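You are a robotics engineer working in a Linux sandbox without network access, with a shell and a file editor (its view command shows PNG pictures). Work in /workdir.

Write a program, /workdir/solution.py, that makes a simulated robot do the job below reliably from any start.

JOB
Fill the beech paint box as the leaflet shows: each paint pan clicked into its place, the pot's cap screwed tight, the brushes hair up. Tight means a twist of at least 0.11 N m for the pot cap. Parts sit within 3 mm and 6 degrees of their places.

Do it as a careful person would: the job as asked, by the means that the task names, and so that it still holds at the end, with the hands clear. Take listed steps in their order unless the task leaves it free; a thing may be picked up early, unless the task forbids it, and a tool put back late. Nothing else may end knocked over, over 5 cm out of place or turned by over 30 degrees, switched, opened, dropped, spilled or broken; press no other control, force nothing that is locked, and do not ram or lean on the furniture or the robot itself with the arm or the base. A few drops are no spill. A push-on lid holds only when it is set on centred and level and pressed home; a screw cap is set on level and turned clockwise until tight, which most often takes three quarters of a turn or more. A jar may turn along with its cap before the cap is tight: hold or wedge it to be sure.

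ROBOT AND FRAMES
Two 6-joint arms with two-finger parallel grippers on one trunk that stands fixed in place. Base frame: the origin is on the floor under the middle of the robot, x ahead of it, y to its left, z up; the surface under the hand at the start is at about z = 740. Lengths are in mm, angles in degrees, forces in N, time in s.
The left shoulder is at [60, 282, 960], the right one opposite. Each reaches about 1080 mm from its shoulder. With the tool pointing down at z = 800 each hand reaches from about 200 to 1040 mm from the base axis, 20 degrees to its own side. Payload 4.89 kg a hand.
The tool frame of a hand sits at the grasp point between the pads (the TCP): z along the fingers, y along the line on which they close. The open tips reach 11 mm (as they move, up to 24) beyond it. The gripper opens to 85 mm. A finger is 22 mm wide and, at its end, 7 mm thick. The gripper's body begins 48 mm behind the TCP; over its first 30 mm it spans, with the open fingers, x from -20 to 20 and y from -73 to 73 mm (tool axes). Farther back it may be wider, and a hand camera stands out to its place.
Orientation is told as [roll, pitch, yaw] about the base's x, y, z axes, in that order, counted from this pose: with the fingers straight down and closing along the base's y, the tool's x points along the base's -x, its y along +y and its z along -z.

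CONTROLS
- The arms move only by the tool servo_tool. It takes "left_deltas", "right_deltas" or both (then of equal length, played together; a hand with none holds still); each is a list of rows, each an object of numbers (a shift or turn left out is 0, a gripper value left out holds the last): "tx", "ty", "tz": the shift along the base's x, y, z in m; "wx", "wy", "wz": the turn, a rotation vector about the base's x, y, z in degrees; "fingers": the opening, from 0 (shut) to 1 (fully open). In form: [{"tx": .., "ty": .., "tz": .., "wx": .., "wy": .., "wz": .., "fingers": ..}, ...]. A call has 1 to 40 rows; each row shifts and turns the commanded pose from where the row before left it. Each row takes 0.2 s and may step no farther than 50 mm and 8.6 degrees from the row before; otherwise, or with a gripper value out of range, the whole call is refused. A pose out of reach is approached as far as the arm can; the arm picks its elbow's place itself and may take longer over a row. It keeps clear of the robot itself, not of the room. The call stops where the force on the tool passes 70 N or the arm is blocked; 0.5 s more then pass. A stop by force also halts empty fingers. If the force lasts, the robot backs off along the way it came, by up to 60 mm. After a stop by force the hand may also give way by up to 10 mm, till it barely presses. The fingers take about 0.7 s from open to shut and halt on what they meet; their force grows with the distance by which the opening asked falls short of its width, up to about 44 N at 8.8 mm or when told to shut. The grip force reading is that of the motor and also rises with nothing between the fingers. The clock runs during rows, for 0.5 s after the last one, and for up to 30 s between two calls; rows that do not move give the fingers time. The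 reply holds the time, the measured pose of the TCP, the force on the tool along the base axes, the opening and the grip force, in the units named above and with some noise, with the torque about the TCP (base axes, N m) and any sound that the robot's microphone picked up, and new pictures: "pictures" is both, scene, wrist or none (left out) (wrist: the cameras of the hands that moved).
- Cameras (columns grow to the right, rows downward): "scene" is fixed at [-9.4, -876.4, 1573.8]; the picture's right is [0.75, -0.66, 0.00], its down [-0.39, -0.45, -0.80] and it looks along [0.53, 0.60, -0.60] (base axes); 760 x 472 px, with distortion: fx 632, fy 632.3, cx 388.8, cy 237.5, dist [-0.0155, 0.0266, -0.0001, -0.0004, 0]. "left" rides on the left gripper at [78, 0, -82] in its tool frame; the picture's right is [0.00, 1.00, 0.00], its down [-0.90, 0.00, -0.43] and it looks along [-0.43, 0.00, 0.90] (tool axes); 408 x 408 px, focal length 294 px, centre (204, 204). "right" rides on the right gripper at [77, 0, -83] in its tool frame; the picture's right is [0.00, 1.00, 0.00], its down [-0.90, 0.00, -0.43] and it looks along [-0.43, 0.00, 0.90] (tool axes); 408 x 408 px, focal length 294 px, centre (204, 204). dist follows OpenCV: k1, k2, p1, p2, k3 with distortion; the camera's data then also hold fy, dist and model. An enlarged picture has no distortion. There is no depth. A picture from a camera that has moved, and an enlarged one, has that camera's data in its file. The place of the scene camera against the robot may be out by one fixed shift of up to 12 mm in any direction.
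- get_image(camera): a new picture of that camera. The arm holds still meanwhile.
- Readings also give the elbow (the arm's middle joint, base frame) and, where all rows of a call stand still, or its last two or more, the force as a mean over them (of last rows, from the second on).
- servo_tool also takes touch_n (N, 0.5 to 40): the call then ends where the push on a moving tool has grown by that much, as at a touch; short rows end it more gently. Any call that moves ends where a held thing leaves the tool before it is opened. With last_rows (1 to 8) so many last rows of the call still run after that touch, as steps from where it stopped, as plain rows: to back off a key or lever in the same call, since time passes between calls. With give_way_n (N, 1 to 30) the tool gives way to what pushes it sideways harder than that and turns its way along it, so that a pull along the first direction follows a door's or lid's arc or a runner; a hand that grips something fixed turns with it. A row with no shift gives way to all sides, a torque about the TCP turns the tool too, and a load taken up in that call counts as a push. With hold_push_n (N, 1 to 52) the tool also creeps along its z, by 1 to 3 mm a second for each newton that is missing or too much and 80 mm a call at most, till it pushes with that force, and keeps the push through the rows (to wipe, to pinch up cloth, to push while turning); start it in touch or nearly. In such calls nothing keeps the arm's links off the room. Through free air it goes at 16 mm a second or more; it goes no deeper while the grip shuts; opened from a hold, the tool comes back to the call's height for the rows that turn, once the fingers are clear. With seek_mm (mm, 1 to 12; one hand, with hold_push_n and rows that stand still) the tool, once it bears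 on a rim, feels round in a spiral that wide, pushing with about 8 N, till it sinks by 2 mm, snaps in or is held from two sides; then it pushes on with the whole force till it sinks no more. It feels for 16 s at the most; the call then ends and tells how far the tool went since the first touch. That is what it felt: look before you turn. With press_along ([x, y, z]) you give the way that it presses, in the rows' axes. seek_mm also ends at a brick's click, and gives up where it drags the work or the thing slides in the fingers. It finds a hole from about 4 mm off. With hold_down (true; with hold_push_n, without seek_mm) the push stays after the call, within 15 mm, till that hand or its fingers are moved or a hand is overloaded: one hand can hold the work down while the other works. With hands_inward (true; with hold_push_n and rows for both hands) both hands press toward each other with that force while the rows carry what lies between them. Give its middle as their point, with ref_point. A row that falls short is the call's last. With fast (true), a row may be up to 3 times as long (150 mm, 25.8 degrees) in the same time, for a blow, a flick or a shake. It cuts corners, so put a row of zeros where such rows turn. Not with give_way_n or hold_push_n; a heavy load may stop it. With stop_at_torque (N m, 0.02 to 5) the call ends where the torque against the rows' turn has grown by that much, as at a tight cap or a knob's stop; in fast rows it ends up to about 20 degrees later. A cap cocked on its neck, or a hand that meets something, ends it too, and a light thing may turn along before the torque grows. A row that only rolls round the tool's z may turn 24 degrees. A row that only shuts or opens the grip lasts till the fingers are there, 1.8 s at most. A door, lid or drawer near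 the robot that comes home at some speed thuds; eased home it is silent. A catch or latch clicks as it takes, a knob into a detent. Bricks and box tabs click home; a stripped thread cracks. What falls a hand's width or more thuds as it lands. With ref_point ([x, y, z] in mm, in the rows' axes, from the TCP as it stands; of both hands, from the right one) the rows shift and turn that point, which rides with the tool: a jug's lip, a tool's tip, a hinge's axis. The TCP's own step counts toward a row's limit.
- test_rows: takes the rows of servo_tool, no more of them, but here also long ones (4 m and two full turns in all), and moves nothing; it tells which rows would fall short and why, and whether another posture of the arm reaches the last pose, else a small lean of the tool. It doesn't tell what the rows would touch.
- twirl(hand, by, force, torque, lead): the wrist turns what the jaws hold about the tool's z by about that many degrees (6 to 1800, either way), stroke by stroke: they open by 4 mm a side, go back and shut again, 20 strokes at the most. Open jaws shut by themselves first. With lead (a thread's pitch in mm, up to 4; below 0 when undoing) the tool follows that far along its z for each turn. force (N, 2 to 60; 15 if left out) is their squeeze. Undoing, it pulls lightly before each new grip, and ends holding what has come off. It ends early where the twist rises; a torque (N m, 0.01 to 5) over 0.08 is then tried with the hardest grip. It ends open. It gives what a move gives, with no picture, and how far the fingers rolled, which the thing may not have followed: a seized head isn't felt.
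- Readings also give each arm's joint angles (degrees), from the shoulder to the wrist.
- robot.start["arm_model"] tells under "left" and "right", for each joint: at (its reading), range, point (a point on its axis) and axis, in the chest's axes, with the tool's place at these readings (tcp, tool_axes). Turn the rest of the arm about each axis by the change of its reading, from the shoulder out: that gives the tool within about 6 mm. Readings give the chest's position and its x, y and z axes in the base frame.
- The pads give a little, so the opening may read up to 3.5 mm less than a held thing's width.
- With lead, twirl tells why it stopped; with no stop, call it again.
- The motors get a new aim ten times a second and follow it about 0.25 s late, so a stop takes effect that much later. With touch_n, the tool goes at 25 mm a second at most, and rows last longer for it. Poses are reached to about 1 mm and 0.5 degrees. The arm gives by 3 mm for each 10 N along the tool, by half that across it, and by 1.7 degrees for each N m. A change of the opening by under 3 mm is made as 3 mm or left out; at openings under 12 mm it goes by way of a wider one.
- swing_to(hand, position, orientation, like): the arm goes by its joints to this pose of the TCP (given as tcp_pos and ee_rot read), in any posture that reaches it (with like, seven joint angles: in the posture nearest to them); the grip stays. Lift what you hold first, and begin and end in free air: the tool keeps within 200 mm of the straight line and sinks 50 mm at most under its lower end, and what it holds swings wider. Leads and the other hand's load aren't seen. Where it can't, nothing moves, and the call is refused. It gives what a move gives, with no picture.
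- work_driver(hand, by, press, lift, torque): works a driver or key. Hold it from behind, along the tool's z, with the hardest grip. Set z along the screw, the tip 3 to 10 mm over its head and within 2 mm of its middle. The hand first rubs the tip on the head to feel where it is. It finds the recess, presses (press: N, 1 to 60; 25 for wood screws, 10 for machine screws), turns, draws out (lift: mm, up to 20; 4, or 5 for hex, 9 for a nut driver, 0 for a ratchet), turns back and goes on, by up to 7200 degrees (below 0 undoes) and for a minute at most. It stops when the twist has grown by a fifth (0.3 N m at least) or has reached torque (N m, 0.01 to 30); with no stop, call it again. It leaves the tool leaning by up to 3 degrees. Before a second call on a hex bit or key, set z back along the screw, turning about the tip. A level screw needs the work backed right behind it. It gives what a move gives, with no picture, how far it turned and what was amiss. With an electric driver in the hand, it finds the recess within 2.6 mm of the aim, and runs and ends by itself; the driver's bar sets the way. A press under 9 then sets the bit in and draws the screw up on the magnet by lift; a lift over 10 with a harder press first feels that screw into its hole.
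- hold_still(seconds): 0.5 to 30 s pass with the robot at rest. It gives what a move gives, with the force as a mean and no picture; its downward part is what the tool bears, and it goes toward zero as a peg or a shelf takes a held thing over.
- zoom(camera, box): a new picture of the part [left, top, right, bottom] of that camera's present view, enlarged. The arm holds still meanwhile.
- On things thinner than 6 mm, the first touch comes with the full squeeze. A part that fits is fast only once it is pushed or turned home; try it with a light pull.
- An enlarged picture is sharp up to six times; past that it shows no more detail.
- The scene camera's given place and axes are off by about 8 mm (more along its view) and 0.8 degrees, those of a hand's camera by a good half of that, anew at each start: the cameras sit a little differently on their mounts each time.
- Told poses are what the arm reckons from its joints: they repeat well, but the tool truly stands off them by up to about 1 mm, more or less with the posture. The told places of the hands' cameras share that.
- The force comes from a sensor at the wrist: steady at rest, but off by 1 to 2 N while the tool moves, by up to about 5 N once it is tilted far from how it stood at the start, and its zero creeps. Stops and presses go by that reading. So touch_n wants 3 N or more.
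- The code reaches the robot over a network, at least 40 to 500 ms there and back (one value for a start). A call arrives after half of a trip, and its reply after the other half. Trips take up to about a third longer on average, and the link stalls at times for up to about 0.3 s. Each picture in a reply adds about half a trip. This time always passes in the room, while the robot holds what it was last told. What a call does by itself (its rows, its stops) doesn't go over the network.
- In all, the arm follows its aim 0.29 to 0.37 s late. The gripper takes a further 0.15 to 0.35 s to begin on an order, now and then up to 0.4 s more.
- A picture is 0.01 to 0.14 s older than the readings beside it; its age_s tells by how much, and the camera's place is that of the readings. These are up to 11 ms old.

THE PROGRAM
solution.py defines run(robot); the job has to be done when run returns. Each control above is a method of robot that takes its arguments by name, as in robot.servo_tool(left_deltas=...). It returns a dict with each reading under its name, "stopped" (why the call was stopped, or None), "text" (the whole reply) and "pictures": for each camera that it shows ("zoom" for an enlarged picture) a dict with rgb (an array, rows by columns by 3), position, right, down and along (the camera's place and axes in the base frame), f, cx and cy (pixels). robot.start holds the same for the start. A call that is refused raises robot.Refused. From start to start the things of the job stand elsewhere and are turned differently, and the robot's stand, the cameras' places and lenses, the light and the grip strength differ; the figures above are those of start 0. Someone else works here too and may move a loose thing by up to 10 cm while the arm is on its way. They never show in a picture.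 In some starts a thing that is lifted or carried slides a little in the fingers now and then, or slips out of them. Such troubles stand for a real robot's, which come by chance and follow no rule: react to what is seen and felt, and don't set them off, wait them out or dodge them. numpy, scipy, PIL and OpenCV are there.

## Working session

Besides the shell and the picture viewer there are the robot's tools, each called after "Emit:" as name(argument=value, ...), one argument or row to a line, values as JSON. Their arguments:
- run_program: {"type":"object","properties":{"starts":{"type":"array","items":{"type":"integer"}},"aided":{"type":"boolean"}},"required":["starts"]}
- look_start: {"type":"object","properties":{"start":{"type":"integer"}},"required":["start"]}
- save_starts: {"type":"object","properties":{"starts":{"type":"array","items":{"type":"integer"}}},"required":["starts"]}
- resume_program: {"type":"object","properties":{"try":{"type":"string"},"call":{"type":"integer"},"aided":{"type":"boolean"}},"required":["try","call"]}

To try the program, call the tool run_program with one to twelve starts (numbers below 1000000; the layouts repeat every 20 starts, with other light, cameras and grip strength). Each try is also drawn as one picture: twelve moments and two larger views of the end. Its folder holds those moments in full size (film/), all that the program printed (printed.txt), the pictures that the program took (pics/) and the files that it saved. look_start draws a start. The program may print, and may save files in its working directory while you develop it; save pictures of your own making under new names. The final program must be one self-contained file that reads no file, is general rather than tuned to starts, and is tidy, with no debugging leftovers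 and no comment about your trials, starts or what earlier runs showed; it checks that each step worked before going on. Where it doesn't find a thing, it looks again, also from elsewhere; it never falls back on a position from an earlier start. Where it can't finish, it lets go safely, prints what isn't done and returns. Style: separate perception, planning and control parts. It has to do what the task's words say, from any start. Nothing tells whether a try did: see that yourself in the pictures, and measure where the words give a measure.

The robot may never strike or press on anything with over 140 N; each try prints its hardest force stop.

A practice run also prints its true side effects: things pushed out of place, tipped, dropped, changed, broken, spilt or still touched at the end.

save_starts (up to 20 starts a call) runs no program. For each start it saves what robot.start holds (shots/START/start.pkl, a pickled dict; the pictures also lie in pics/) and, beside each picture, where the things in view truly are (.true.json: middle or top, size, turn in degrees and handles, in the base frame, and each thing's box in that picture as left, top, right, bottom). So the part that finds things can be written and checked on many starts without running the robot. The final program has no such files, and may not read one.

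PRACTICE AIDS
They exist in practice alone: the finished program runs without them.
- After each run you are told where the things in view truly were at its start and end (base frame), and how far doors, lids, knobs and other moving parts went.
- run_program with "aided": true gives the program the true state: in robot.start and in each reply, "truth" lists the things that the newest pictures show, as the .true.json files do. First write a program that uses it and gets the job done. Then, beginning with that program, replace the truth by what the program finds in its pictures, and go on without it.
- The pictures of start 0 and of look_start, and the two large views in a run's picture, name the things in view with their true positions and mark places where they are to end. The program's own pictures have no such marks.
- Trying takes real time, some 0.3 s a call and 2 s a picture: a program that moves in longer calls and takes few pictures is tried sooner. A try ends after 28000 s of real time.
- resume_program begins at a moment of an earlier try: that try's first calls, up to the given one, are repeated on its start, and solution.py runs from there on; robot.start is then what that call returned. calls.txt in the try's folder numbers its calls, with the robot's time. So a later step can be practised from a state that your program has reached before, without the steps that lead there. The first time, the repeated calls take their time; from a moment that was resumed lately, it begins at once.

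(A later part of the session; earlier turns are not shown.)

View /workdir/viz/m.png

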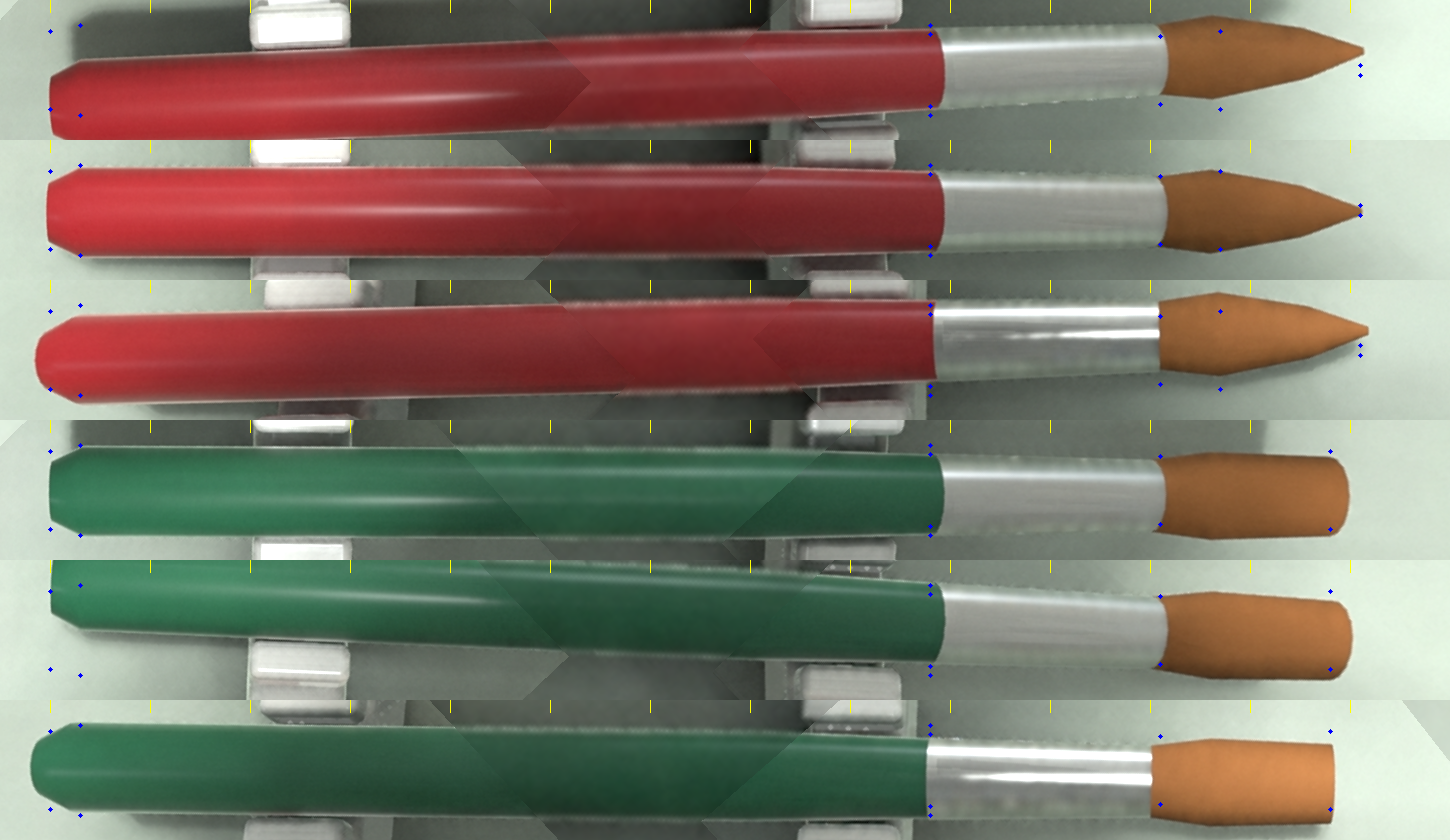

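```bash
cd /workdir; ls -la dev; cat dev/build.sh; cat dev/p0_geometry.py dev/p1_shapes.py
```

```text
total 220
drwxr-xr-x 2 agent agent  4096 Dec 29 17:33 .
drwxr-xr-x 9 agent agent  4096 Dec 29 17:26 ..
-rw-r--r-- 1 agent agent  3778 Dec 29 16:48 base.py
-rw-r--r-- 1 agent agent  1125 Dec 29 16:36 boxfit.pkl
-rwxr-xr-x 1 agent agent   202 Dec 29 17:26 build.sh
-rw-r--r-- 1 agent agent 22359 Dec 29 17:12 cols.pkl
-rw-r--r-- 1 agent agent  1505 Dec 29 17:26 debug.py
-rw-r--r-- 1 agent agent  1367 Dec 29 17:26 exp1.py
-rw-r--r-- 1 agent agent   310 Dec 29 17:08 eye0.pkl
-rw-r--r-- 1 agent agent  4522 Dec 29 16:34 fitbox.py
-rw-r--r-- 1 agent agent  3164 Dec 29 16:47 kin.py
-rw-r--r-- 1 agent agent  1913 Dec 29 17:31 lib.py
-rw-r--r-- 1 agent agent   518 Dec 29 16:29 mont.py
-rw-r--r-- 1 agent agent  1043 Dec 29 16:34 ortho.py
-rw-r--r-- 1 agent agent  6994 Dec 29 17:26 p0_geometry.py
-rw-r--r-- 1 agent agent  5058 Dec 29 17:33 p1_shapes.py
-rw-r--r-- 1 agent agent 12169 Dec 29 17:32 p2_perception.py
-rw-r--r-- 1 agent agent  9310 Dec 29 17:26 p3_scene.py
-rw-r--r-- 1 agent agent 18064 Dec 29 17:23 p4_planning.py
-rw-r--r-- 1 agent agent 11120 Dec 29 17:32 p5_control.py
-rw-r--r-- 1 agent agent   876 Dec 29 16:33 show.py
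-rw-r--r-- 1 agent agent  1288 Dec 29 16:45 t1.py
-rw-r--r-- 1 agent agent   460 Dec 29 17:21 t10.py
-rw-r--r-- 1 agent agent  2292 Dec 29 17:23 t11.py
-rw-r--r-- 1 agent agent   454 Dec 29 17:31 t12.py
-rw-r--r-- 1 agent agent   414 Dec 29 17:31 t13.py
-rw-r--r-- 1 agent agent  1725 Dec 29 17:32 t14.py
-rw-r--r-- 1 agent agent  1613 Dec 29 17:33 t15.py
-rw-r--r-- 1 agent agent  1386 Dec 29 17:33 t16.py
-rw-r--r-- 1 agent agent   767 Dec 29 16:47 t2.py
-rw-r--r-- 1 agent agent  1087 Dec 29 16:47 t3.py
-rw-r--r-- 1 agent agent   956 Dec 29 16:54 t4.py
-rw-r--r-- 1 agent agent  1047 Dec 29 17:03 t5.py
-rw-r--r-- 1 agent agent   554 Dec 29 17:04 t6.py
-rw-r--r-- 1 agent agent   838 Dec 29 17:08 t7.py
-rw-r--r-- 1 agent agent   839 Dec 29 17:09 t8.py
-rw-r--r-- 1 agent agent  1990 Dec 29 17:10 t9.py
#!/bin/bash
# build.sh [extra files...]: concatenates the parts (and extras) into solution.py
cd /workdir; cat dev/p[0-9]_*.py "$@" > solution.py; python3 -m py_compile solution.py && wc -l solution.py
"""Fill the beech paint box as its leaflet shows.

The file has four parts: geometry (frames, solids, the known shapes of the things),
perception (pictures to poses), planning (poses to safe arm motions) and control
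(the robot calls, and the job itself).  Lengths are in mm and angles in degrees.
"""
from dataclasses import dataclass, field, replace
from functools import cached_property, lru_cache
from itertools import product

import cv2
import numpy as np
from numpy.lib.stride_tricks import sliding_window_view
from scipy.optimize import least_squares, linear_sum_assignment
from scipy.spatial import ConvexHull
from scipy.spatial.transform import Rotation, Slerp

# ======================================================================================
# Geometry
# ======================================================================================

X, Y, Z = np.eye(3)
FINGERS_DOWN = np.diag([-1.0, 1.0, -1.0])


def rot(vector):
    """The rotation matrix of a rotation vector in degrees."""
    return cv2.Rodrigues(np.radians(np.asarray(vector, float)))[0]


def rotvec(matrix):
    """The rotation vector, in degrees, of a rotation matrix or a pose."""
    return Rotation.from_matrix(matrix[:3, :3]).as_rotvec(degrees=True)


def frame(position=(0, 0, 0), rotation=np.eye(3)):
    pose = np.eye(4)
    pose[:3, :3], pose[:3, 3] = rotation, position
    return pose


def level(position, yaw=0.0):
    return frame(position, rot(Z * yaw))


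def turned(vector):
    return frame(rotation=rot(vector))


def shifted(pose, by):
    """The pose moved along the base's axes."""
    return frame(by) @ pose


def inverse(pose):
    return frame(-pose[:3, :3].T @ pose[:3, 3], pose[:3, :3].T)


def apply(pose, points):
    return np.asarray(points, float) @ pose[:3, :3].T + pose[:3, 3]


def norm(vectors):
    return np.linalg.norm(vectors, axis=-1)


def unit(vectors):
    return vectors / (norm(vectors)[..., None] + 1e-12)


def yaw_of(pose):
    return np.degrees(np.arctan2(pose[1, 0], pose[0, 0]))


def angle_between(a, b):
    return np.degrees(np.arccos(np.clip(unit(a) @ unit(b), -1, 1)))


def apart(a, b):
    """The level distance between two poses."""
    return norm(a[:2, 3] - b[:2, 3])


def block(x, y, z):
    """The corners of a block with these spans."""
    return np.array(list(product(x, y, z)), float)


def rectangle(x, y, z):
    return block(x, y, [z])[[0, 2, 3, 1]]


def circle(radius, z, centre=(0, 0), count=40):
    angles = np.linspace(0, 2 * np.pi, count, endpoint=False)
    return np.c_[radius * np.cos(angles), radius * np.sin(angles), 0 * angles] + [*centre, z]


def lathe(*profile, count=40):
    """The corners of a round solid, from (radius, z) pairs."""
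    return np.vstack([circle(radius, z, count=count) for radius, z in profile])


class Solid:
    """A convex solid, with the edges that a camera can see on it.

    Its outline always counts as an edge; its sharp edges count if it has creases.
    Marks are closed lines on its top or bottom, like the rim of a pocket.
    """

    def __init__(self, corners, marks=(), creases=False, rounding=0.0, step=2.0):
        self.corners = np.asarray(corners, float)
        self.marks, self.creases, self.rounding, self.step = marks, creases, rounding, step
        self.planes = np.unique(ConvexHull(self.corners).equations.round(4), axis=0)
        self.centre = (self.corners.min(0) + self.corners.max(0)) / 2
        self.radius = norm(self.corners - self.centre).max()

    def distance(self, points):
        """How far the points lie outside at least; below zero they are inside."""
        return (points @ self.planes[:, :3].T + self.planes[:, 3]).max(-1)

    def hides(self, eye, points, margin):
        """Which points the solid, grown by the margin, hides from the eye."""
        hidden = np.zeros(len(points), bool)
        rays = points - eye
        near = norm(np.cross(unit(rays), self.centre - eye)) < self.radius + 2 * abs(margin)
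        rate = rays[near] @ self.planes[:, :3].T + 1e-9
        reach = (margin - self.planes[:, :3] @ eye - self.planes[:, 3]) / rate
        enters = np.where(rate < 0, reach, 0).max(1)
        leaves = np.where(rate > 0, reach, 1).min(1)
        hidden[near] = enters < np.minimum(leaves, 1)
        return hidden

    @cached_property
    def edges(self):
        """Rows of point, direction, the two faces' normals, length and whether it is sharp."""
        corners = self.corners
        if self.rounding:
            ball = unit(block(*[range(-2, 3)] * 3))
            inner = corners - self.rounding * np.sign(corners - self.centre)
            corners = (inner[:, None] + self.rounding * ball).reshape(-1, 3)
        hull, lines = ConvexHull(corners), []
        normals = hull.equations[:, :3]
        for face, neighbours in enumerate(hull.neighbors):
            for opposite, other in enumerate(neighbours):
                cosine = normals[face] @ normals[other]
                if other > face and cosine < 0.9999:
                    a, b = corners[np.delete(hull.simplices[face], opposite)]
                    lines.append((a, b, normals[face], normals[other],
                                  self.creases and cosine < 0.5))
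        for mark in self.marks:
            normal = Z * np.sign(mark[0, 2] - self.centre[2])
            lines += [(a, b, normal, normal, True) for a, b in zip(mark, np.roll(mark, 1, 0))]
        rows = []
        for a, b, first, second, sharp in lines:
            count = int(np.ceil(norm(b - a) / self.step))
            rows += [[*(a + (b - a) * (i + 0.5) / count), *unit(b - a), *first, *second,
                      norm(b - a) / count, sharp] for i in range(count)]
        return np.array(rows)


@dataclass(eq=False)
class Shape:
    """Solids in a frame whose origin lies under the middle of the upright thing."""
    kind: str
    solids: list
    period: float = 360     # it looks the same when turned by this about its z; 0 if round
    face: np.ndarray = None  # points that show its colour
    grasp: np.ndarray = None  # where it is taken, if not by its middle

    @cached_property
    def corners(self):
        return np.vstack([solid.corners for solid in self.solids])

    @cached_property
    def centre(self):
        return (self.corners.min(0) + self.corners.max(0)) / 2

    @cached_property
    def size(self):
        return np.ptp(self.corners, axis=0)

    @cached_property
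    def radius(self):
        return norm(self.corners - self.centre).max()

    def bottom(self, up):
        """How far its lowest point lies along this direction of its own frame."""
        return (self.corners @ up).min()

    def resting(self, up, position, yaw):
        """Its pose on a level surface, with this direction of its own frame up."""
        tip_over = np.cross(up, Z) if abs(up[2]) < 0.5 else X
        pose = level(position, yaw) @ turned(tip_over * angle_between(up, Z))
        return pose @ frame(-self.centre + up * (self.centre @ up - self.bottom(up)))


def both(half):
    return -half, half


def patch(x, y, z):
    return block(np.linspace(*x, 7), np.linspace(*y, 7), [z])


def brush_shape(kind, tip):
    handle = Solid(lathe((3.9, 0), (4.5, 3), (4.5, 88), count=24))
    ferrule = Solid(lathe((3.6, 88), (3.4, 111), count=16))
    hair = Solid(lathe((3.4, 111), *tip, count=12))
    face = lathe(*[(4.5, z) for z in range(10, 85, 8)], count=8)
    return Shape(kind, [handle, ferrule, hair], 0, face, Z * 52)


def easel(front, half_width):
    foot = block((front, 520), both(half_width), [0])
    return Solid(np.vstack([foot, block((front + 135, 520), both(half_width), [265])]), step=20)


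BOARD_TOP = 20.0
BOX = Shape("paint box", [
    Solid(block(both(125), both(76.5), (0, BOARD_TOP)), creases=True, step=3, marks=[
        rectangle((-25.94, 17.74), (48.75, 68.32), BOARD_TOP),
        rectangle((64.23, 101.76), (15.81, 53.24), BOARD_TOP),
        circle(24.88, BOARD_TOP, (83.02, -35.57))]),
    Solid(block((-114.0, 25.25), (-7.83, 28.89), (BOARD_TOP, 24))),
    Solid(block((-114.0, 25.25), (-62.87, -26.23), (BOARD_TOP, 24))),
    Solid(block((-120.93, -42.32), (46.71, 72.34), (BOARD_TOP, 46)), creases=True, marks=[
        circle(5.24, 46, (x, 59.64), 24) for x in (-103.16, -60.16)])])
PAN = Shape("pan", [Solid(block(both(9.5), both(15), (0, 10)), step=1.2, marks=[
    rectangle(both(8), both(13.5), 10)])], 180, patch(both(5), both(10), 10))
ERASER = Shape("eraser", [Solid(block(both(21), both(9), (0, 16)), rounding=2)],
               180, patch(both(17), both(6), 16))
DISH = Shape("dish", [Solid(lathe((24, 0), (24, 17), count=60), creases=True, marks=[
    circle(21, 17, count=60)])], 0, circle(22.5, 17))
POT = Shape("pot", [Solid(block(both(18), both(18), (0, 35)), rounding=2),
                    Solid(lathe((13.5, 35), (13.5, 44)), creases=True, marks=[circle(10.4, 44)])],
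            90, circle(12, 44), Z * 22)
CAP = Shape("cap", [Solid(lathe((17.1, 0), (17.15, 14)), creases=True)],
            0, patch(both(9), both(9), 14))
RED_BRUSH = brush_shape("red brush", [(3.9, 117), (0.5, 131)])
GREEN_BRUSH = brush_shape("green brush", [(3.9, 128)])
LEAFLET = Shape("leaflet", [easel(0, 212), easel(225, 330)])
BRUSH_REST = Shape("brush rest", [Solid(block((z - 6, z + 6), both(22), (0, 20))) for z in (24, 79)])
TUMBLES = {"pan": (-Z, X, Y), "eraser": (Y,), "dish": (-Z,), "pot": (X,), "cap": (-Z,)}
TRUNK = Shape("trunk", [Solid(lathe((130, 0), (130, 1500), count=12))])


def tip_reach(gap):
    """How far the finger tips reach beyond the TCP."""
    return np.interp(gap, [0, 8, 17, 30, 38.4, 47.2, 59.2, 85],
                     [23.9, 24.2, 24.1, 23.6, 22.6, 21.5, 19.2, 10.8])


@lru_cache(None)
def hand_shape(gap):
    """What a hand's camera sees of it, in the tool frame; the finger tips come first."""
    inner, tip = gap / 2, tip_reach(gap)
    finger = [(11, (inner, inner + 7.5), (tip - 37.5, tip)),
              (7, (inner, inner + 13.5), (tip - 40, tip - 6.5)),
              (14, (inner, inner + 32), (tip - 58, tip - 40)),
              (18, (min(inner, 10), max(inner + 33, 65)), (-92, tip - 50))]
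    blocks = [block(both(x), side * np.array(y), z) for x, y, z in finger for side in (1, -1)]
    palm = block(both(20), both(42), (-95, -47))
    return Shape("hand", [Solid(corners) for corners in blocks + [palm]])


WRIST = [block((-54, -30), both(16), (-123, -79)), block((45, 101), both(16), (-123, -79))]


@dataclass(eq=False)
class Thing:
    name: str
    shape: Shape
    tint: tuple         # greenness, warmth and brightness against the table
    home: np.ndarray    # its pose in the box's frame
    rim: float          # the height, in that frame, of what surrounds its home
    pose: np.ndarray = None
    done: bool = False


def things_in_order():
    """The leaflet's parts in the order of its steps."""
    paints = {"yellow": (0.47, 1.42, -0.22), "orange": (-0.04, 1.34, -0.38),
              "red": (-0.64, 1.09, -0.62), "pink": (-0.52, 0.33, -0.02),
              "purple": (-0.60, -0.32, -0.47), "blue": (-0.31, -0.99, -0.55),
              "teal": (0.35, -0.97, -0.38), "green": (0.53, 0.0, -0.64),
              "beige": (0.05, 0.63, -0.07), "brown": (-0.16, 0.61, -0.71),
              "grey": (-0.07, -0.11, -0.20), "black": (-0.07, -0.03, -0.95)}
    slots = [(-44.38 + 22.8 * (k - 2.5), y, 21) for y in (10.53, -44.55) for k in range(6)]
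    pans = [Thing(name + " pan", PAN, tint, frame(slot), 24)
            for (name, tint), slot in zip(paints.items(), slots)]
    return pans + [
        Thing("eraser", ERASER, (-0.29, 0.38, -0.03), frame((-4.1, 58.53, 15)), BOARD_TOP),
        Thing("dish", DISH, (-0.05, 0.01, 0.21), frame((83.02, -35.57, 15)), BOARD_TOP),
        Thing("pot", POT, (-0.04, -0.11, 0.24), frame((83.0, 34.52, 8)), BOARD_TOP),
        Thing("cap", CAP, (-0.04, -0.68, -0.21), frame((83.0, 34.52, 44)), 52),
        Thing("red brush", RED_BRUSH, (-0.65, 1.0, -0.6), frame((-103.16, 59.64, 20)), 46),
        Thing("green brush", GREEN_BRUSH, (0.4, -0.45, -0.7), frame((-60.16, 59.64, 20)), 46)]
```

```bash
cd /workdir; cat dev/p2_perception.py dev/p3_scene.py
```

```text
# ======================================================================================
# Perception
# ======================================================================================

def camera_pose(data):
    axes = np.array([data["right"], data["down"], data["along"]]).T
    return frame(data["position"], Rotation.from_matrix(axes).as_matrix())


@dataclass
class Eye:
    """A hand camera: its told place on the tool, and how it truly differs from that."""
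    mount: np.ndarray
    error: np.ndarray = field(default_factory=frame)
    scale: float = 1.0
    doubt: float = 8.0


class Picture:
    def __init__(self, data, eye, gap):
        self.rgb = np.asarray(data["rgb"], np.float32)
        self.eye, self.gap, self.told = eye, gap, camera_pose(data)
        self.told_focus, self.centre = data["f"], np.array([data["cx"], data["cy"]]) - 0.5
        self.tool = self.told @ inverse(eye.mount)
        self.size = np.array(self.rgb.shape[1::-1])
        self.blurs = {}

    @property
    def pose(self):
        return self.told @ self.eye.error

    @property
    def focus(self):
        return self.told_focus * self.eye.scale

    @property
    def hand(self):
        return hand_shape(round(self.gap)), self.tool, self.eye.doubt

    def project(self, points):
        local = apply(inverse(self.pose), points)
        return local[..., :2] / np.maximum(local[..., 2:], 1) * self.focus + self.centre

    def rays(self, pixels):
        across = (np.asarray(pixels, float) - self.centre) / self.focus
        return np.concatenate([across, np.ones_like(across[..., :1])], -1) @ self.pose[:3, :3].T

    def ground(self, pixels, height):
        """The points at this height that the pixels show."""
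        rays, eye = self.rays(pixels), self.pose[:3, 3]
        return eye + rays * (height - eye[2]) / np.minimum(rays[..., 2:], -1e-3)

    def density(self, point):
        """Pixels for each mm at this point."""
        return self.focus / apply(inverse(self.pose), point)[..., 2]

    def contains(self, pixels, border=0):
        return ((pixels >= border) & (pixels <= self.size - 1 - border)).all(-1)

    def blurred(self, sigma):
        octave = round(2 * np.log2(max(sigma, 0.7)))
        if octave not in self.blurs:
            self.blurs[octave] = cv2.GaussianBlur(self.rgb, (0, 0), 2 ** (octave / 2))
        return self.blurs[octave]

    def covered(self, bodies):
        """The mask of the pixels that these (shape, pose, margin) may cover."""
        mask = np.zeros(self.rgb.shape[:2], np.uint8)
        for shape, pose, margin in bodies:
            for solid in shape.solids:
                grown = solid.corners + margin * np.sign(solid.corners - solid.centre)
                points = apply(pose, grown)
                if apply(inverse(self.pose), points)[:, 2].max() > 40:
                    outline = cv2.convexHull(self.project(points).round().astype(np.int32))
                    cv2.fillConvexPoly(mask, outline, 1)
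        return mask > 0


def sample(image, pixels):
    pixels = np.asarray(pixels, np.float32)
    return cv2.remap(image, pixels[..., 0], pixels[..., 1], cv2.INTER_LINEAR,
                     borderMode=cv2.BORDER_REPLICATE)


# ---- Fitting a known shape to the edges in pictures ------------------------------------

def hidden(picture, points, bodies):
    """Which points the bodies, each (shape, pose, margin), hide from the camera."""
    result = np.zeros(len(points), bool)
    for shape, pose, margin in bodies:
        back = inverse(pose)
        eye, local = apply(back, picture.pose[:3, 3]), apply(back, points)
        if norm(np.cross(unit(local - eye), shape.centre - eye)).min(initial=1e9) \
                < shape.radius + 2 * margin:
            for solid in shape.solids:
                result |= solid.hides(eye, local, margin)
    return result


def visible_edges(picture, shape, pose, bodies=()):
    """The shape's edge points in view: in its own frame, with their pixels, normals, lengths."""
    eye, parts = apply(inverse(pose), picture.pose[:3, 3]), []
    for solid in shape.solids:
        edges = solid.edges
        rays = eye - edges[:, :3]
        first, second = ((rays * edges[:, k:k + 3]).sum(1) > 0 for k in (6, 9))
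        edges = edges[(first != second) | (first & (edges[:, 13] > 0))]
        for other in shape.solids:
            if other is not solid:
                edges = edges[~other.hides(eye, edges[:, :3], -0.1)]
        parts.append(edges)
    edges = np.vstack(parts)
    edges = edges[picture.contains(picture.project(apply(pose, edges[:, :3])), 4)]
    edges = edges[~hidden(picture, apply(pose, edges[:, :3]), bodies)]
    points = apply(pose, edges[:, :3])
    pixels = picture.project(points)
    along = picture.project(points + 0.1 * edges[:, 3:6] @ pose[:3, :3].T) - pixels
    lengths = edges[:, 12] * norm(along) / (0.1 * picture.density(points))
    return edges[:, :3], pixels, unit(along)[:, ::-1] * [1, -1], lengths


@dataclass
class Matches:
    """Edge points of a shape, and the lines in a picture on which they were found."""
    picture: Picture
    points: np.ndarray
    pixels: np.ndarray
    normals: np.ndarray
    weights: np.ndarray
    length: float

    def misses(self, pose):
        """How far, in mm, the points lie from their lines."""
        points = apply(pose, self.points)
        offsets = ((self.picture.project(points) - self.pixels) * self.normals).sum(1)
        return offsets / self.picture.density(points)

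    def slopes(self, pose, pivot):
        """How the misses change with a shift and with a turn about the pivot."""
        camera, points = self.picture.pose, apply(pose, self.points)
        local = apply(inverse(camera), points)
        depth = -(local[:, :2] * self.normals).sum(1) / local[:, 2]
        shift = np.c_[self.normals, depth] @ camera[:3, :3].T
        return np.c_[shift, np.radians(np.cross(points - pivot, shift))]


def match_edges(picture, shape, pose, radius, bodies):
    """Looks across each edge, up to the radius, for the clearest step in colour."""
    points, pixels, normals, lengths = visible_edges(picture, shape, pose, bodies)
    if len(points) == 0:
        return Matches(picture, points, pixels, normals, lengths, 0.0)
    reach = max(2.5, radius * np.median(picture.density(apply(pose, points))))
    count = int(np.clip(reach / 0.6, 5, 12))
    spacing = reach / count
    offsets = np.arange(-count - 1, count + 2) * spacing
    line = pixels[:, None] + normals[:, None] * offsets[:, None]
    beside = (normals[:, ::-1] * [1, -1])[:, None] * max(1.2, spacing)
    image = picture.blurred(0.8 * spacing)
    profile = sum(sample(image, line + k * beside) for k in (-1, 0, 1)) / 3
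    steps = norm(profile[:, 2:] - profile[:, :-2])
    peaks = (steps[:, 1:-1] >= steps[:, :-2]) & (steps[:, 1:-1] > steps[:, 2:])
    nearness = np.exp(-(offsets[2:-2] / reach) ** 2)
    best = (np.sqrt(steps[:, 1:-1]) * peaks * nearness).argmax(1)
    rows = np.arange(len(points))
    before, peak, after = (steps[rows, best + k] for k in range(3))
    found = offsets[best + 2] + spacing * np.clip(
        0.5 * (after - before) / np.maximum(2 * peak - before - after, 1e-6), -1, 1)
    contrast = peak / (profile[rows, best + 2].mean(1) + 25)
    weights = lengths * peaks[rows, best] * np.clip((contrast - 0.02) / 0.05, 0, 1)
    return Matches(picture, points, pixels + normals * found[:, None], normals, weights,
                   lengths.sum())


@dataclass
class Fit:
    pose: np.ndarray
    support: float      # the share of the edges in view that the pictures bear out
    length: float       # of the edges in view
    matches: list


def fit(pictures, shape, pose, radii, spread, bodies=(), prior=None, axes=np.eye(3)):
    """Fits a pose to the pictures' edges.

    The spread tells how far it may lie from the prior: three shifts and three turns,
    along the given axes.
    """
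    prior = pose if prior is None else prior
    stiffness = np.kron(np.eye(2), axes.T) / np.array(spread)[:, None]
    matches = []
    for radius in radii:
        matches = [match_edges(picture, shape, pose, radius, [picture.hand, *bodies])
                   for picture in pictures]
        weights = np.concatenate([each.weights for each in matches])
        for tolerance in (0.6 * radius, 0.3 * radius, 0.2 * radius):
            pivot = apply(pose, shape.centre)
            misses = np.concatenate([each.misses(pose) for each in matches])
            slopes = np.vstack([each.slopes(pose, pivot) for each in matches])
            trust = weights / (1 + (misses / tolerance) ** 2) ** 2 / (0.7 * radius) ** 2
            drift = np.r_[pivot - apply(prior, shape.centre), rotvec(pose @ inverse(prior))]
            step = -np.linalg.solve(
                slopes.T @ (slopes * trust[:, None]) + stiffness.T @ stiffness,
                slopes.T @ (misses * trust) + stiffness.T @ stiffness @ drift)
            pose = frame(pivot + step[:3], rot(step[3:])) @ shifted(pose, -pivot)
    length = sum(each.length for each in matches)
    close = [each.weights @ (abs(each.misses(pose)) < 0.6 * radii[-1]) for each in matches]
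    return Fit(pose, sum(close) / (length + 10), length, matches)


def search(picture, shape, poses, reach, cell, bodies=()):
    """The pose whose edges fit best when shifted across the view by up to the reach."""
    density = picture.density(apply(poses[0], shape.centre))
    scale = min(1.0, 1 / (cell * density))
    small = cv2.resize(picture.blurred(0.6 / scale), None, fx=scale, fy=scale)
    image = np.log(small + 20)
    dx, dy = (cv2.Sobel(image, cv2.CV_32F, k, 1 - k, scale=0.25) for k in (1, 0))
    across = np.array([norm(dx * np.cos(a) + dy * np.sin(a)) for a in np.arange(12) * np.pi / 12])
    strength = np.maximum(across - 1.5 * np.roll(across, 6, 0), 0)
    span = int(np.ceil(reach * density * scale))
    strength = np.pad(strength / (strength + 0.12), [(0, 0)] + [(span + 1, span + 1)] * 2)
    windows = sliding_window_view(strength, (2 * span + 1, 2 * span + 1), (1, 2))
    best = (-1.0, poses[0])
    for pose in poses:
        _, pixels, normals, lengths = visible_edges(picture, shape, pose, bodies)
        columns, rows = ((pixels + 0.5) * scale + 0.5).round().astype(int).T
        bins = np.round(np.arctan2(normals[:, 1], normals[:, 0]) * 12 / np.pi).astype(int) % 12
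        scores = np.tensordot(lengths, windows[bins, rows, columns], 1) / (lengths.sum() + 10)
        if scores.max() > best[0]:
            shift = (np.array(np.unravel_index(scores.argmax(), scores.shape))[::-1] - span)
            depth = picture.density(apply(pose, shape.centre))
            best = scores.max(), shifted(pose, picture.pose[:3, :2] @ shift / scale / depth)
    return best


def agreed_matches(result):
    """The fit's matches, without those that it doesn't bear out."""
    return [replace(each, weights=each.weights * (abs(each.misses(result.pose)) < 0.3))
            for each in result.matches]


def calibrate(eye, views, box, height_doubt):
    """Finds the camera's true mounting and focus from views of the box, each a list of matches.

    The arm stands a little off its told pose in each view.  Returns the box's pose, and by
    how many times the usual amount the views disagree.
    """
    spread = np.r_[5, 5, 5, 1, 1, 1, 0.7, 30, 30, height_doubt, 0.15, 0.15, 10,
                   np.tile([0.5, 0.5, 0.5, 0.1, 0.1, 0.1], len(views))]

    def misses(values):
        eye.error, eye.scale = frame(values[:3], rot(values[3:6])), 1 + values[6] / 100
        result = [values / spread]
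        for view, slack in zip(views, values[13:].reshape(-1, 6)):
            tool = view[0].picture.tool
            pose = (tool @ frame(slack[:3], rot(slack[3:])) @ inverse(tool)
                    @ box @ frame(values[7:10], rot(values[10:13])))
            result += [each.misses(pose) * np.sqrt(each.weights) / 1.5 for each in view]
        return np.concatenate(result)

    values = least_squares(misses, np.zeros(len(spread))).x
    disagreement = abs(misses(values)[13:len(spread)]).max()
    eye.doubt = 1.5
    return box @ frame(values[7:10], rot(values[10:13])), disagreement


# ---- Finding the things on the table -----------------------------------------------------

def tints(rgb):
    """Greenness, warmth and brightness; shadows change only the last."""
    red, green, blue = np.moveaxis(np.log(rgb + 6), -1, 0)
    return np.stack([green - (red + blue) / 2, red - blue, (red + green + blue) / 3], -1)


def against_table(picture):
    """The picture's tints, counted from those of the pale green table."""
    tint = tints(picture.blurred(1.2))
    table = np.array([0.07, 0.0, np.median(tint[..., 2])])
    for greenness, warmth in ((0.04, 0.35), (0.025, 0.2)):
        alike = (abs(tint[..., :2] - table[:2]) < [greenness, warmth]).all(-1)
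        alike &= tint[..., 2] > np.log(55)
        if alike.mean() > 0.03:
            table = np.median(tint[alike], axis=0)
    return tint - table


def bare_table(tint):
    return (abs(tint[..., 0]) < 0.03) & (abs(tint[..., 1]) < 0.2) & (tint[..., 2] > -1.2)


def bare_wood(tint):
    return (abs(tint[..., 0]) < 0.07) & (tint[..., 1] > 0.38) & (tint[..., 1] < 1.3)


def match_from_above(pictures, probes, yaws, table, cell=4.0):
    """The level pose at which most probes hit.

    A probe is a test on a picture's tints, points of one height that should pass it,
    and its weight.
    """
    xs, ys = np.arange(200, 1150, cell), np.arange(-750, 750, cell)
    views = [(picture, against_table(picture), ~picture.covered([picture.hand]))
             for picture in pictures]
    maps, pad = [], int(300 / cell)
    for test, points, _ in probes:
        grid = np.stack(np.broadcast_arrays(xs[:, None], ys, table + points[0, 2]), -1)
        votes, seen = 0, 1e-3
        for picture, tint, clear in views:
            pixels = picture.project(grid)
            valid = picture.contains(pixels) * sample(np.float32(clear), pixels)
            votes = votes + valid * (2 * sample(np.float32(test(tint)), pixels) - 1)
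            seen = seen + valid
        maps.append(np.pad(np.float32(votes / seen), pad))
    best = (-np.inf, None)
    for yaw in yaws:
        score = np.zeros((len(xs), len(ys)), np.float32)
        for votes, (_, points, weight) in zip(maps, probes):
            offsets = (points @ rot(Z * yaw).T / cell).round().astype(int) + pad
            score += sum(votes[i:i + len(xs), j:j + len(ys)] for i, j, _ in offsets) \
                * np.float32(weight / len(points))
        score = cv2.GaussianBlur(score, (0, 0), 1)
        if score.max() > best[0]:
            i, j = np.unravel_index(score.argmax(), score.shape)
            best = score.max(), level([xs[i], ys[j], table], yaw)
    return best


def find_box(pictures, table):
    along, across = np.linspace(-120, 120, 13), np.linspace(-71, 71, 7)
    rim = np.vstack([block(along, both(71), [BOARD_TOP]), block(both(120), across, [BOARD_TOP]),
                     block((45, 115), across, [BOARD_TOP])])
    around = np.vstack([block(along, both(90), [10]), block(both(138), across, [10])])
    trays = block(np.linspace(-108, 19, 7), (-57, -32, -2, 23), [24])
    probes = [(bare_wood, rim, 0.5), (bare_table, around, 0.25),
              (lambda tint: ~bare_wood(tint) & ~bare_table(tint), trays, 0.25)]
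    score, pose = match_from_above(pictures, probes, np.arange(0, 360, 5), table)
    return pose if score > 0.45 else None


def find_leaflet(pictures, table):
    width, probes = np.linspace(-195, 195, 14), []
    probes.append((bare_table, block((-6, -14), width, [0]), 0.25))
    probes.append((bare_table, block([4], width, [6]), -0.25))
    for rise in (20, 60, 100):
        probes.append((bare_table, block([rise * 0.51], (-204, -190, 190, 204), [rise]), -0.08))
        probes.append((bare_table, block([rise * 0.51], (-230, -216, 216, 230), [rise]), 0.08))
    score, pose = match_from_above(pictures, probes, np.arange(-40, 41, 1.5), table)
    return pose if score > 0.5 else None


def strange_spots(picture, table, box, bodies):
    """The middles and sizes of the patches that neither the table, the box nor the bodies explain."""
    tint = against_table(picture)
    plain = bare_table(tint)
    on_box = picture.covered([(BOX, box, 4)])
    wood = bare_wood(tint) & on_box
    if wood.any():
        tray = (tint[..., 2] < np.median(tint[wood, 2]) - 0.25) & (abs(tint[..., 1]) < 0.45)
        plain |= wood | (on_box & tray)
    strange = np.uint8(~plain & ~picture.covered([picture.hand, *bodies]))
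    strange = cv2.morphologyEx(strange, cv2.MORPH_OPEN, np.ones((3, 3)))
    strange = cv2.morphologyEx(strange, cv2.MORPH_CLOSE, np.ones((3, 3)))
    cut_off = cv2.dilate(np.uint8(picture.covered([picture.hand])), np.ones((5, 5)),
                         borderValue=1) > 0
    count, labels = cv2.connectedComponents(strange)
    spots = []
    for label in range(1, count):
        patch_ = labels == label
        points = picture.ground(np.argwhere(patch_)[:, ::-1], table + 10)
        middle, size = cv2.minEnclosingCircle(np.float32(points[:, :2]))
        if 9 < size < 100 and not (patch_ & cut_off).any():
            spots.append((np.array([*middle, table + 10]), 2 * size))
    return spots


def colour_of(picture, shape, pose):
    """The tint of the shape's face, against the table around it."""
    tint = against_table(picture)
    middle = apply(pose, shape.centre)
    around = np.vstack([circle(shape.radius + extra, 0) for extra in (8, 14)]) + middle
    ring = sample(tint, picture.project(around)[None])[0]
    ring = ring[bare_table(ring)]
    table = np.median(ring, axis=0) if len(ring) > 8 else np.zeros(3)
    face = sample(tint, picture.project(apply(pose, shape.face))[None])[0]
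    return np.median(face, axis=0) - table


def colour_gap(a, b):
    """How unlike two tints are; strong colours vary more from camera to camera."""
    a, b = np.asarray(a), np.asarray(b)
    strength = norm(b[:2])
    return norm((a - b) / [0.04 + 0.09 * strength, 0.09 + 0.1 * strength, 0.22])


@dataclass
class Sighting:
    shape: Shape
    pose: np.ndarray
    quality: float
    tint: np.ndarray    # None where its coloured face is turned away


def sighting(picture, shape, poses, reach, spread, bodies):
    """Looks for the shape at these poses, give or take the reach."""
    score, pose = search(picture, shape, poses, reach, 0.7, [picture.hand, *bodies])
    middle = apply(pose, shape.centre)
    height = apply(poses[0], shape.centre)[2]
    pose = shifted(pose, picture.ground(picture.project(middle), height) - middle)
    result = fit([picture], shape, pose, (1.5, 1.0, 0.7), spread, bodies)
    shows_face = shape is not PAN or result.pose[2, 2] > 0.7
    return Sighting(shape, result.pose, (score + result.support) / 2,
                    colour_of(picture, shape, result.pose) if shows_face else None)


def recognise(picture, spot, shapes, support, bodies, tumbled):
    """What lies at the spot: the shape and pose that fit best, upright unless it may have tumbled."""
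    found = []
    for shape in shapes:
        ups = [Z, *TUMBLES[shape.kind]] if tumbled else [Z]
        for up in ups:
            period = shape.period if abs(up[2]) else 360
            poses = [shape.resting(up, (0, 0, support), yaw) for yaw in range(0, period or 1, 6)]
            height = apply(poses[0], shape.centre)[2]
            place = picture.ground(picture.project(spot), height) * [1, 1, 0]
            spread = (8, 8, 4, 5, 5, 8) if tumbled else (8, 8, 1, 0.3, 0.3, 8)
            found.append(sighting(picture, shape, [shifted(pose, place) for pose in poses], 13,
                                  spread, bodies))
    return sorted(found, key=lambda each: -each.quality)


def long_patches(picture, tint, height, bodies):
    """The middles and yaws of the patches of this tint that are shaped like a brush's handle."""
    seen = against_table(picture)[..., :2]
    alike = (unit(seen) @ unit(np.array(tint[:2])) > 0.95) & (norm(seen) > 0.45 * norm(tint[:2]))
    alike &= ~picture.covered([picture.hand, *bodies])
    count, labels = cv2.connectedComponents(
        cv2.morphologyEx(np.uint8(alike), cv2.MORPH_CLOSE, np.ones((3, 3))))
    for label in range(1, count):
        points = picture.ground(np.argwhere(labels == label)[:, ::-1], height)
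        if len(points) > 40:
            _, spread, axes = np.linalg.svd(points - points.mean(0), full_matrices=False)
            if 55 < np.ptp(points @ axes[0]) < 125 and spread[0] > 4 * spread[1]:
                yield points.mean(0), np.degrees(np.arctan2(axes[0, 1], axes[0, 0]))


def recognise_brush(picture, shape, middle, yaw, bodies):
    poses = [level(middle, yaw + way + turn) @ turned(Y * 90) @ frame(-44 * Z)
             for way in (0, 180) for turn in (-4, -2, 0, 2, 4)]
    return sighting(picture, shape, poses, 16, (8, 8, 8, 3, 3, 5), bodies)


def assign(sightings, things):
    """Pairs things with the sightings that have their shape and colour."""
    costs = np.full((len(things), len(sightings)), 99.0)
    for (i, thing), (j, seen) in product(enumerate(things), enumerate(sightings)):
        if seen.shape is thing.shape:
            costs[i, j] = 3.0 if seen.tint is None else colour_gap(seen.tint, thing.tint)
            costs[i, j] += 0 if thing.pose is None else 0.5
    return [(things[i], sightings[j])
            for i, j in zip(*linear_sum_assignment(np.minimum(costs, 4))) if costs[i, j] < 4]
```

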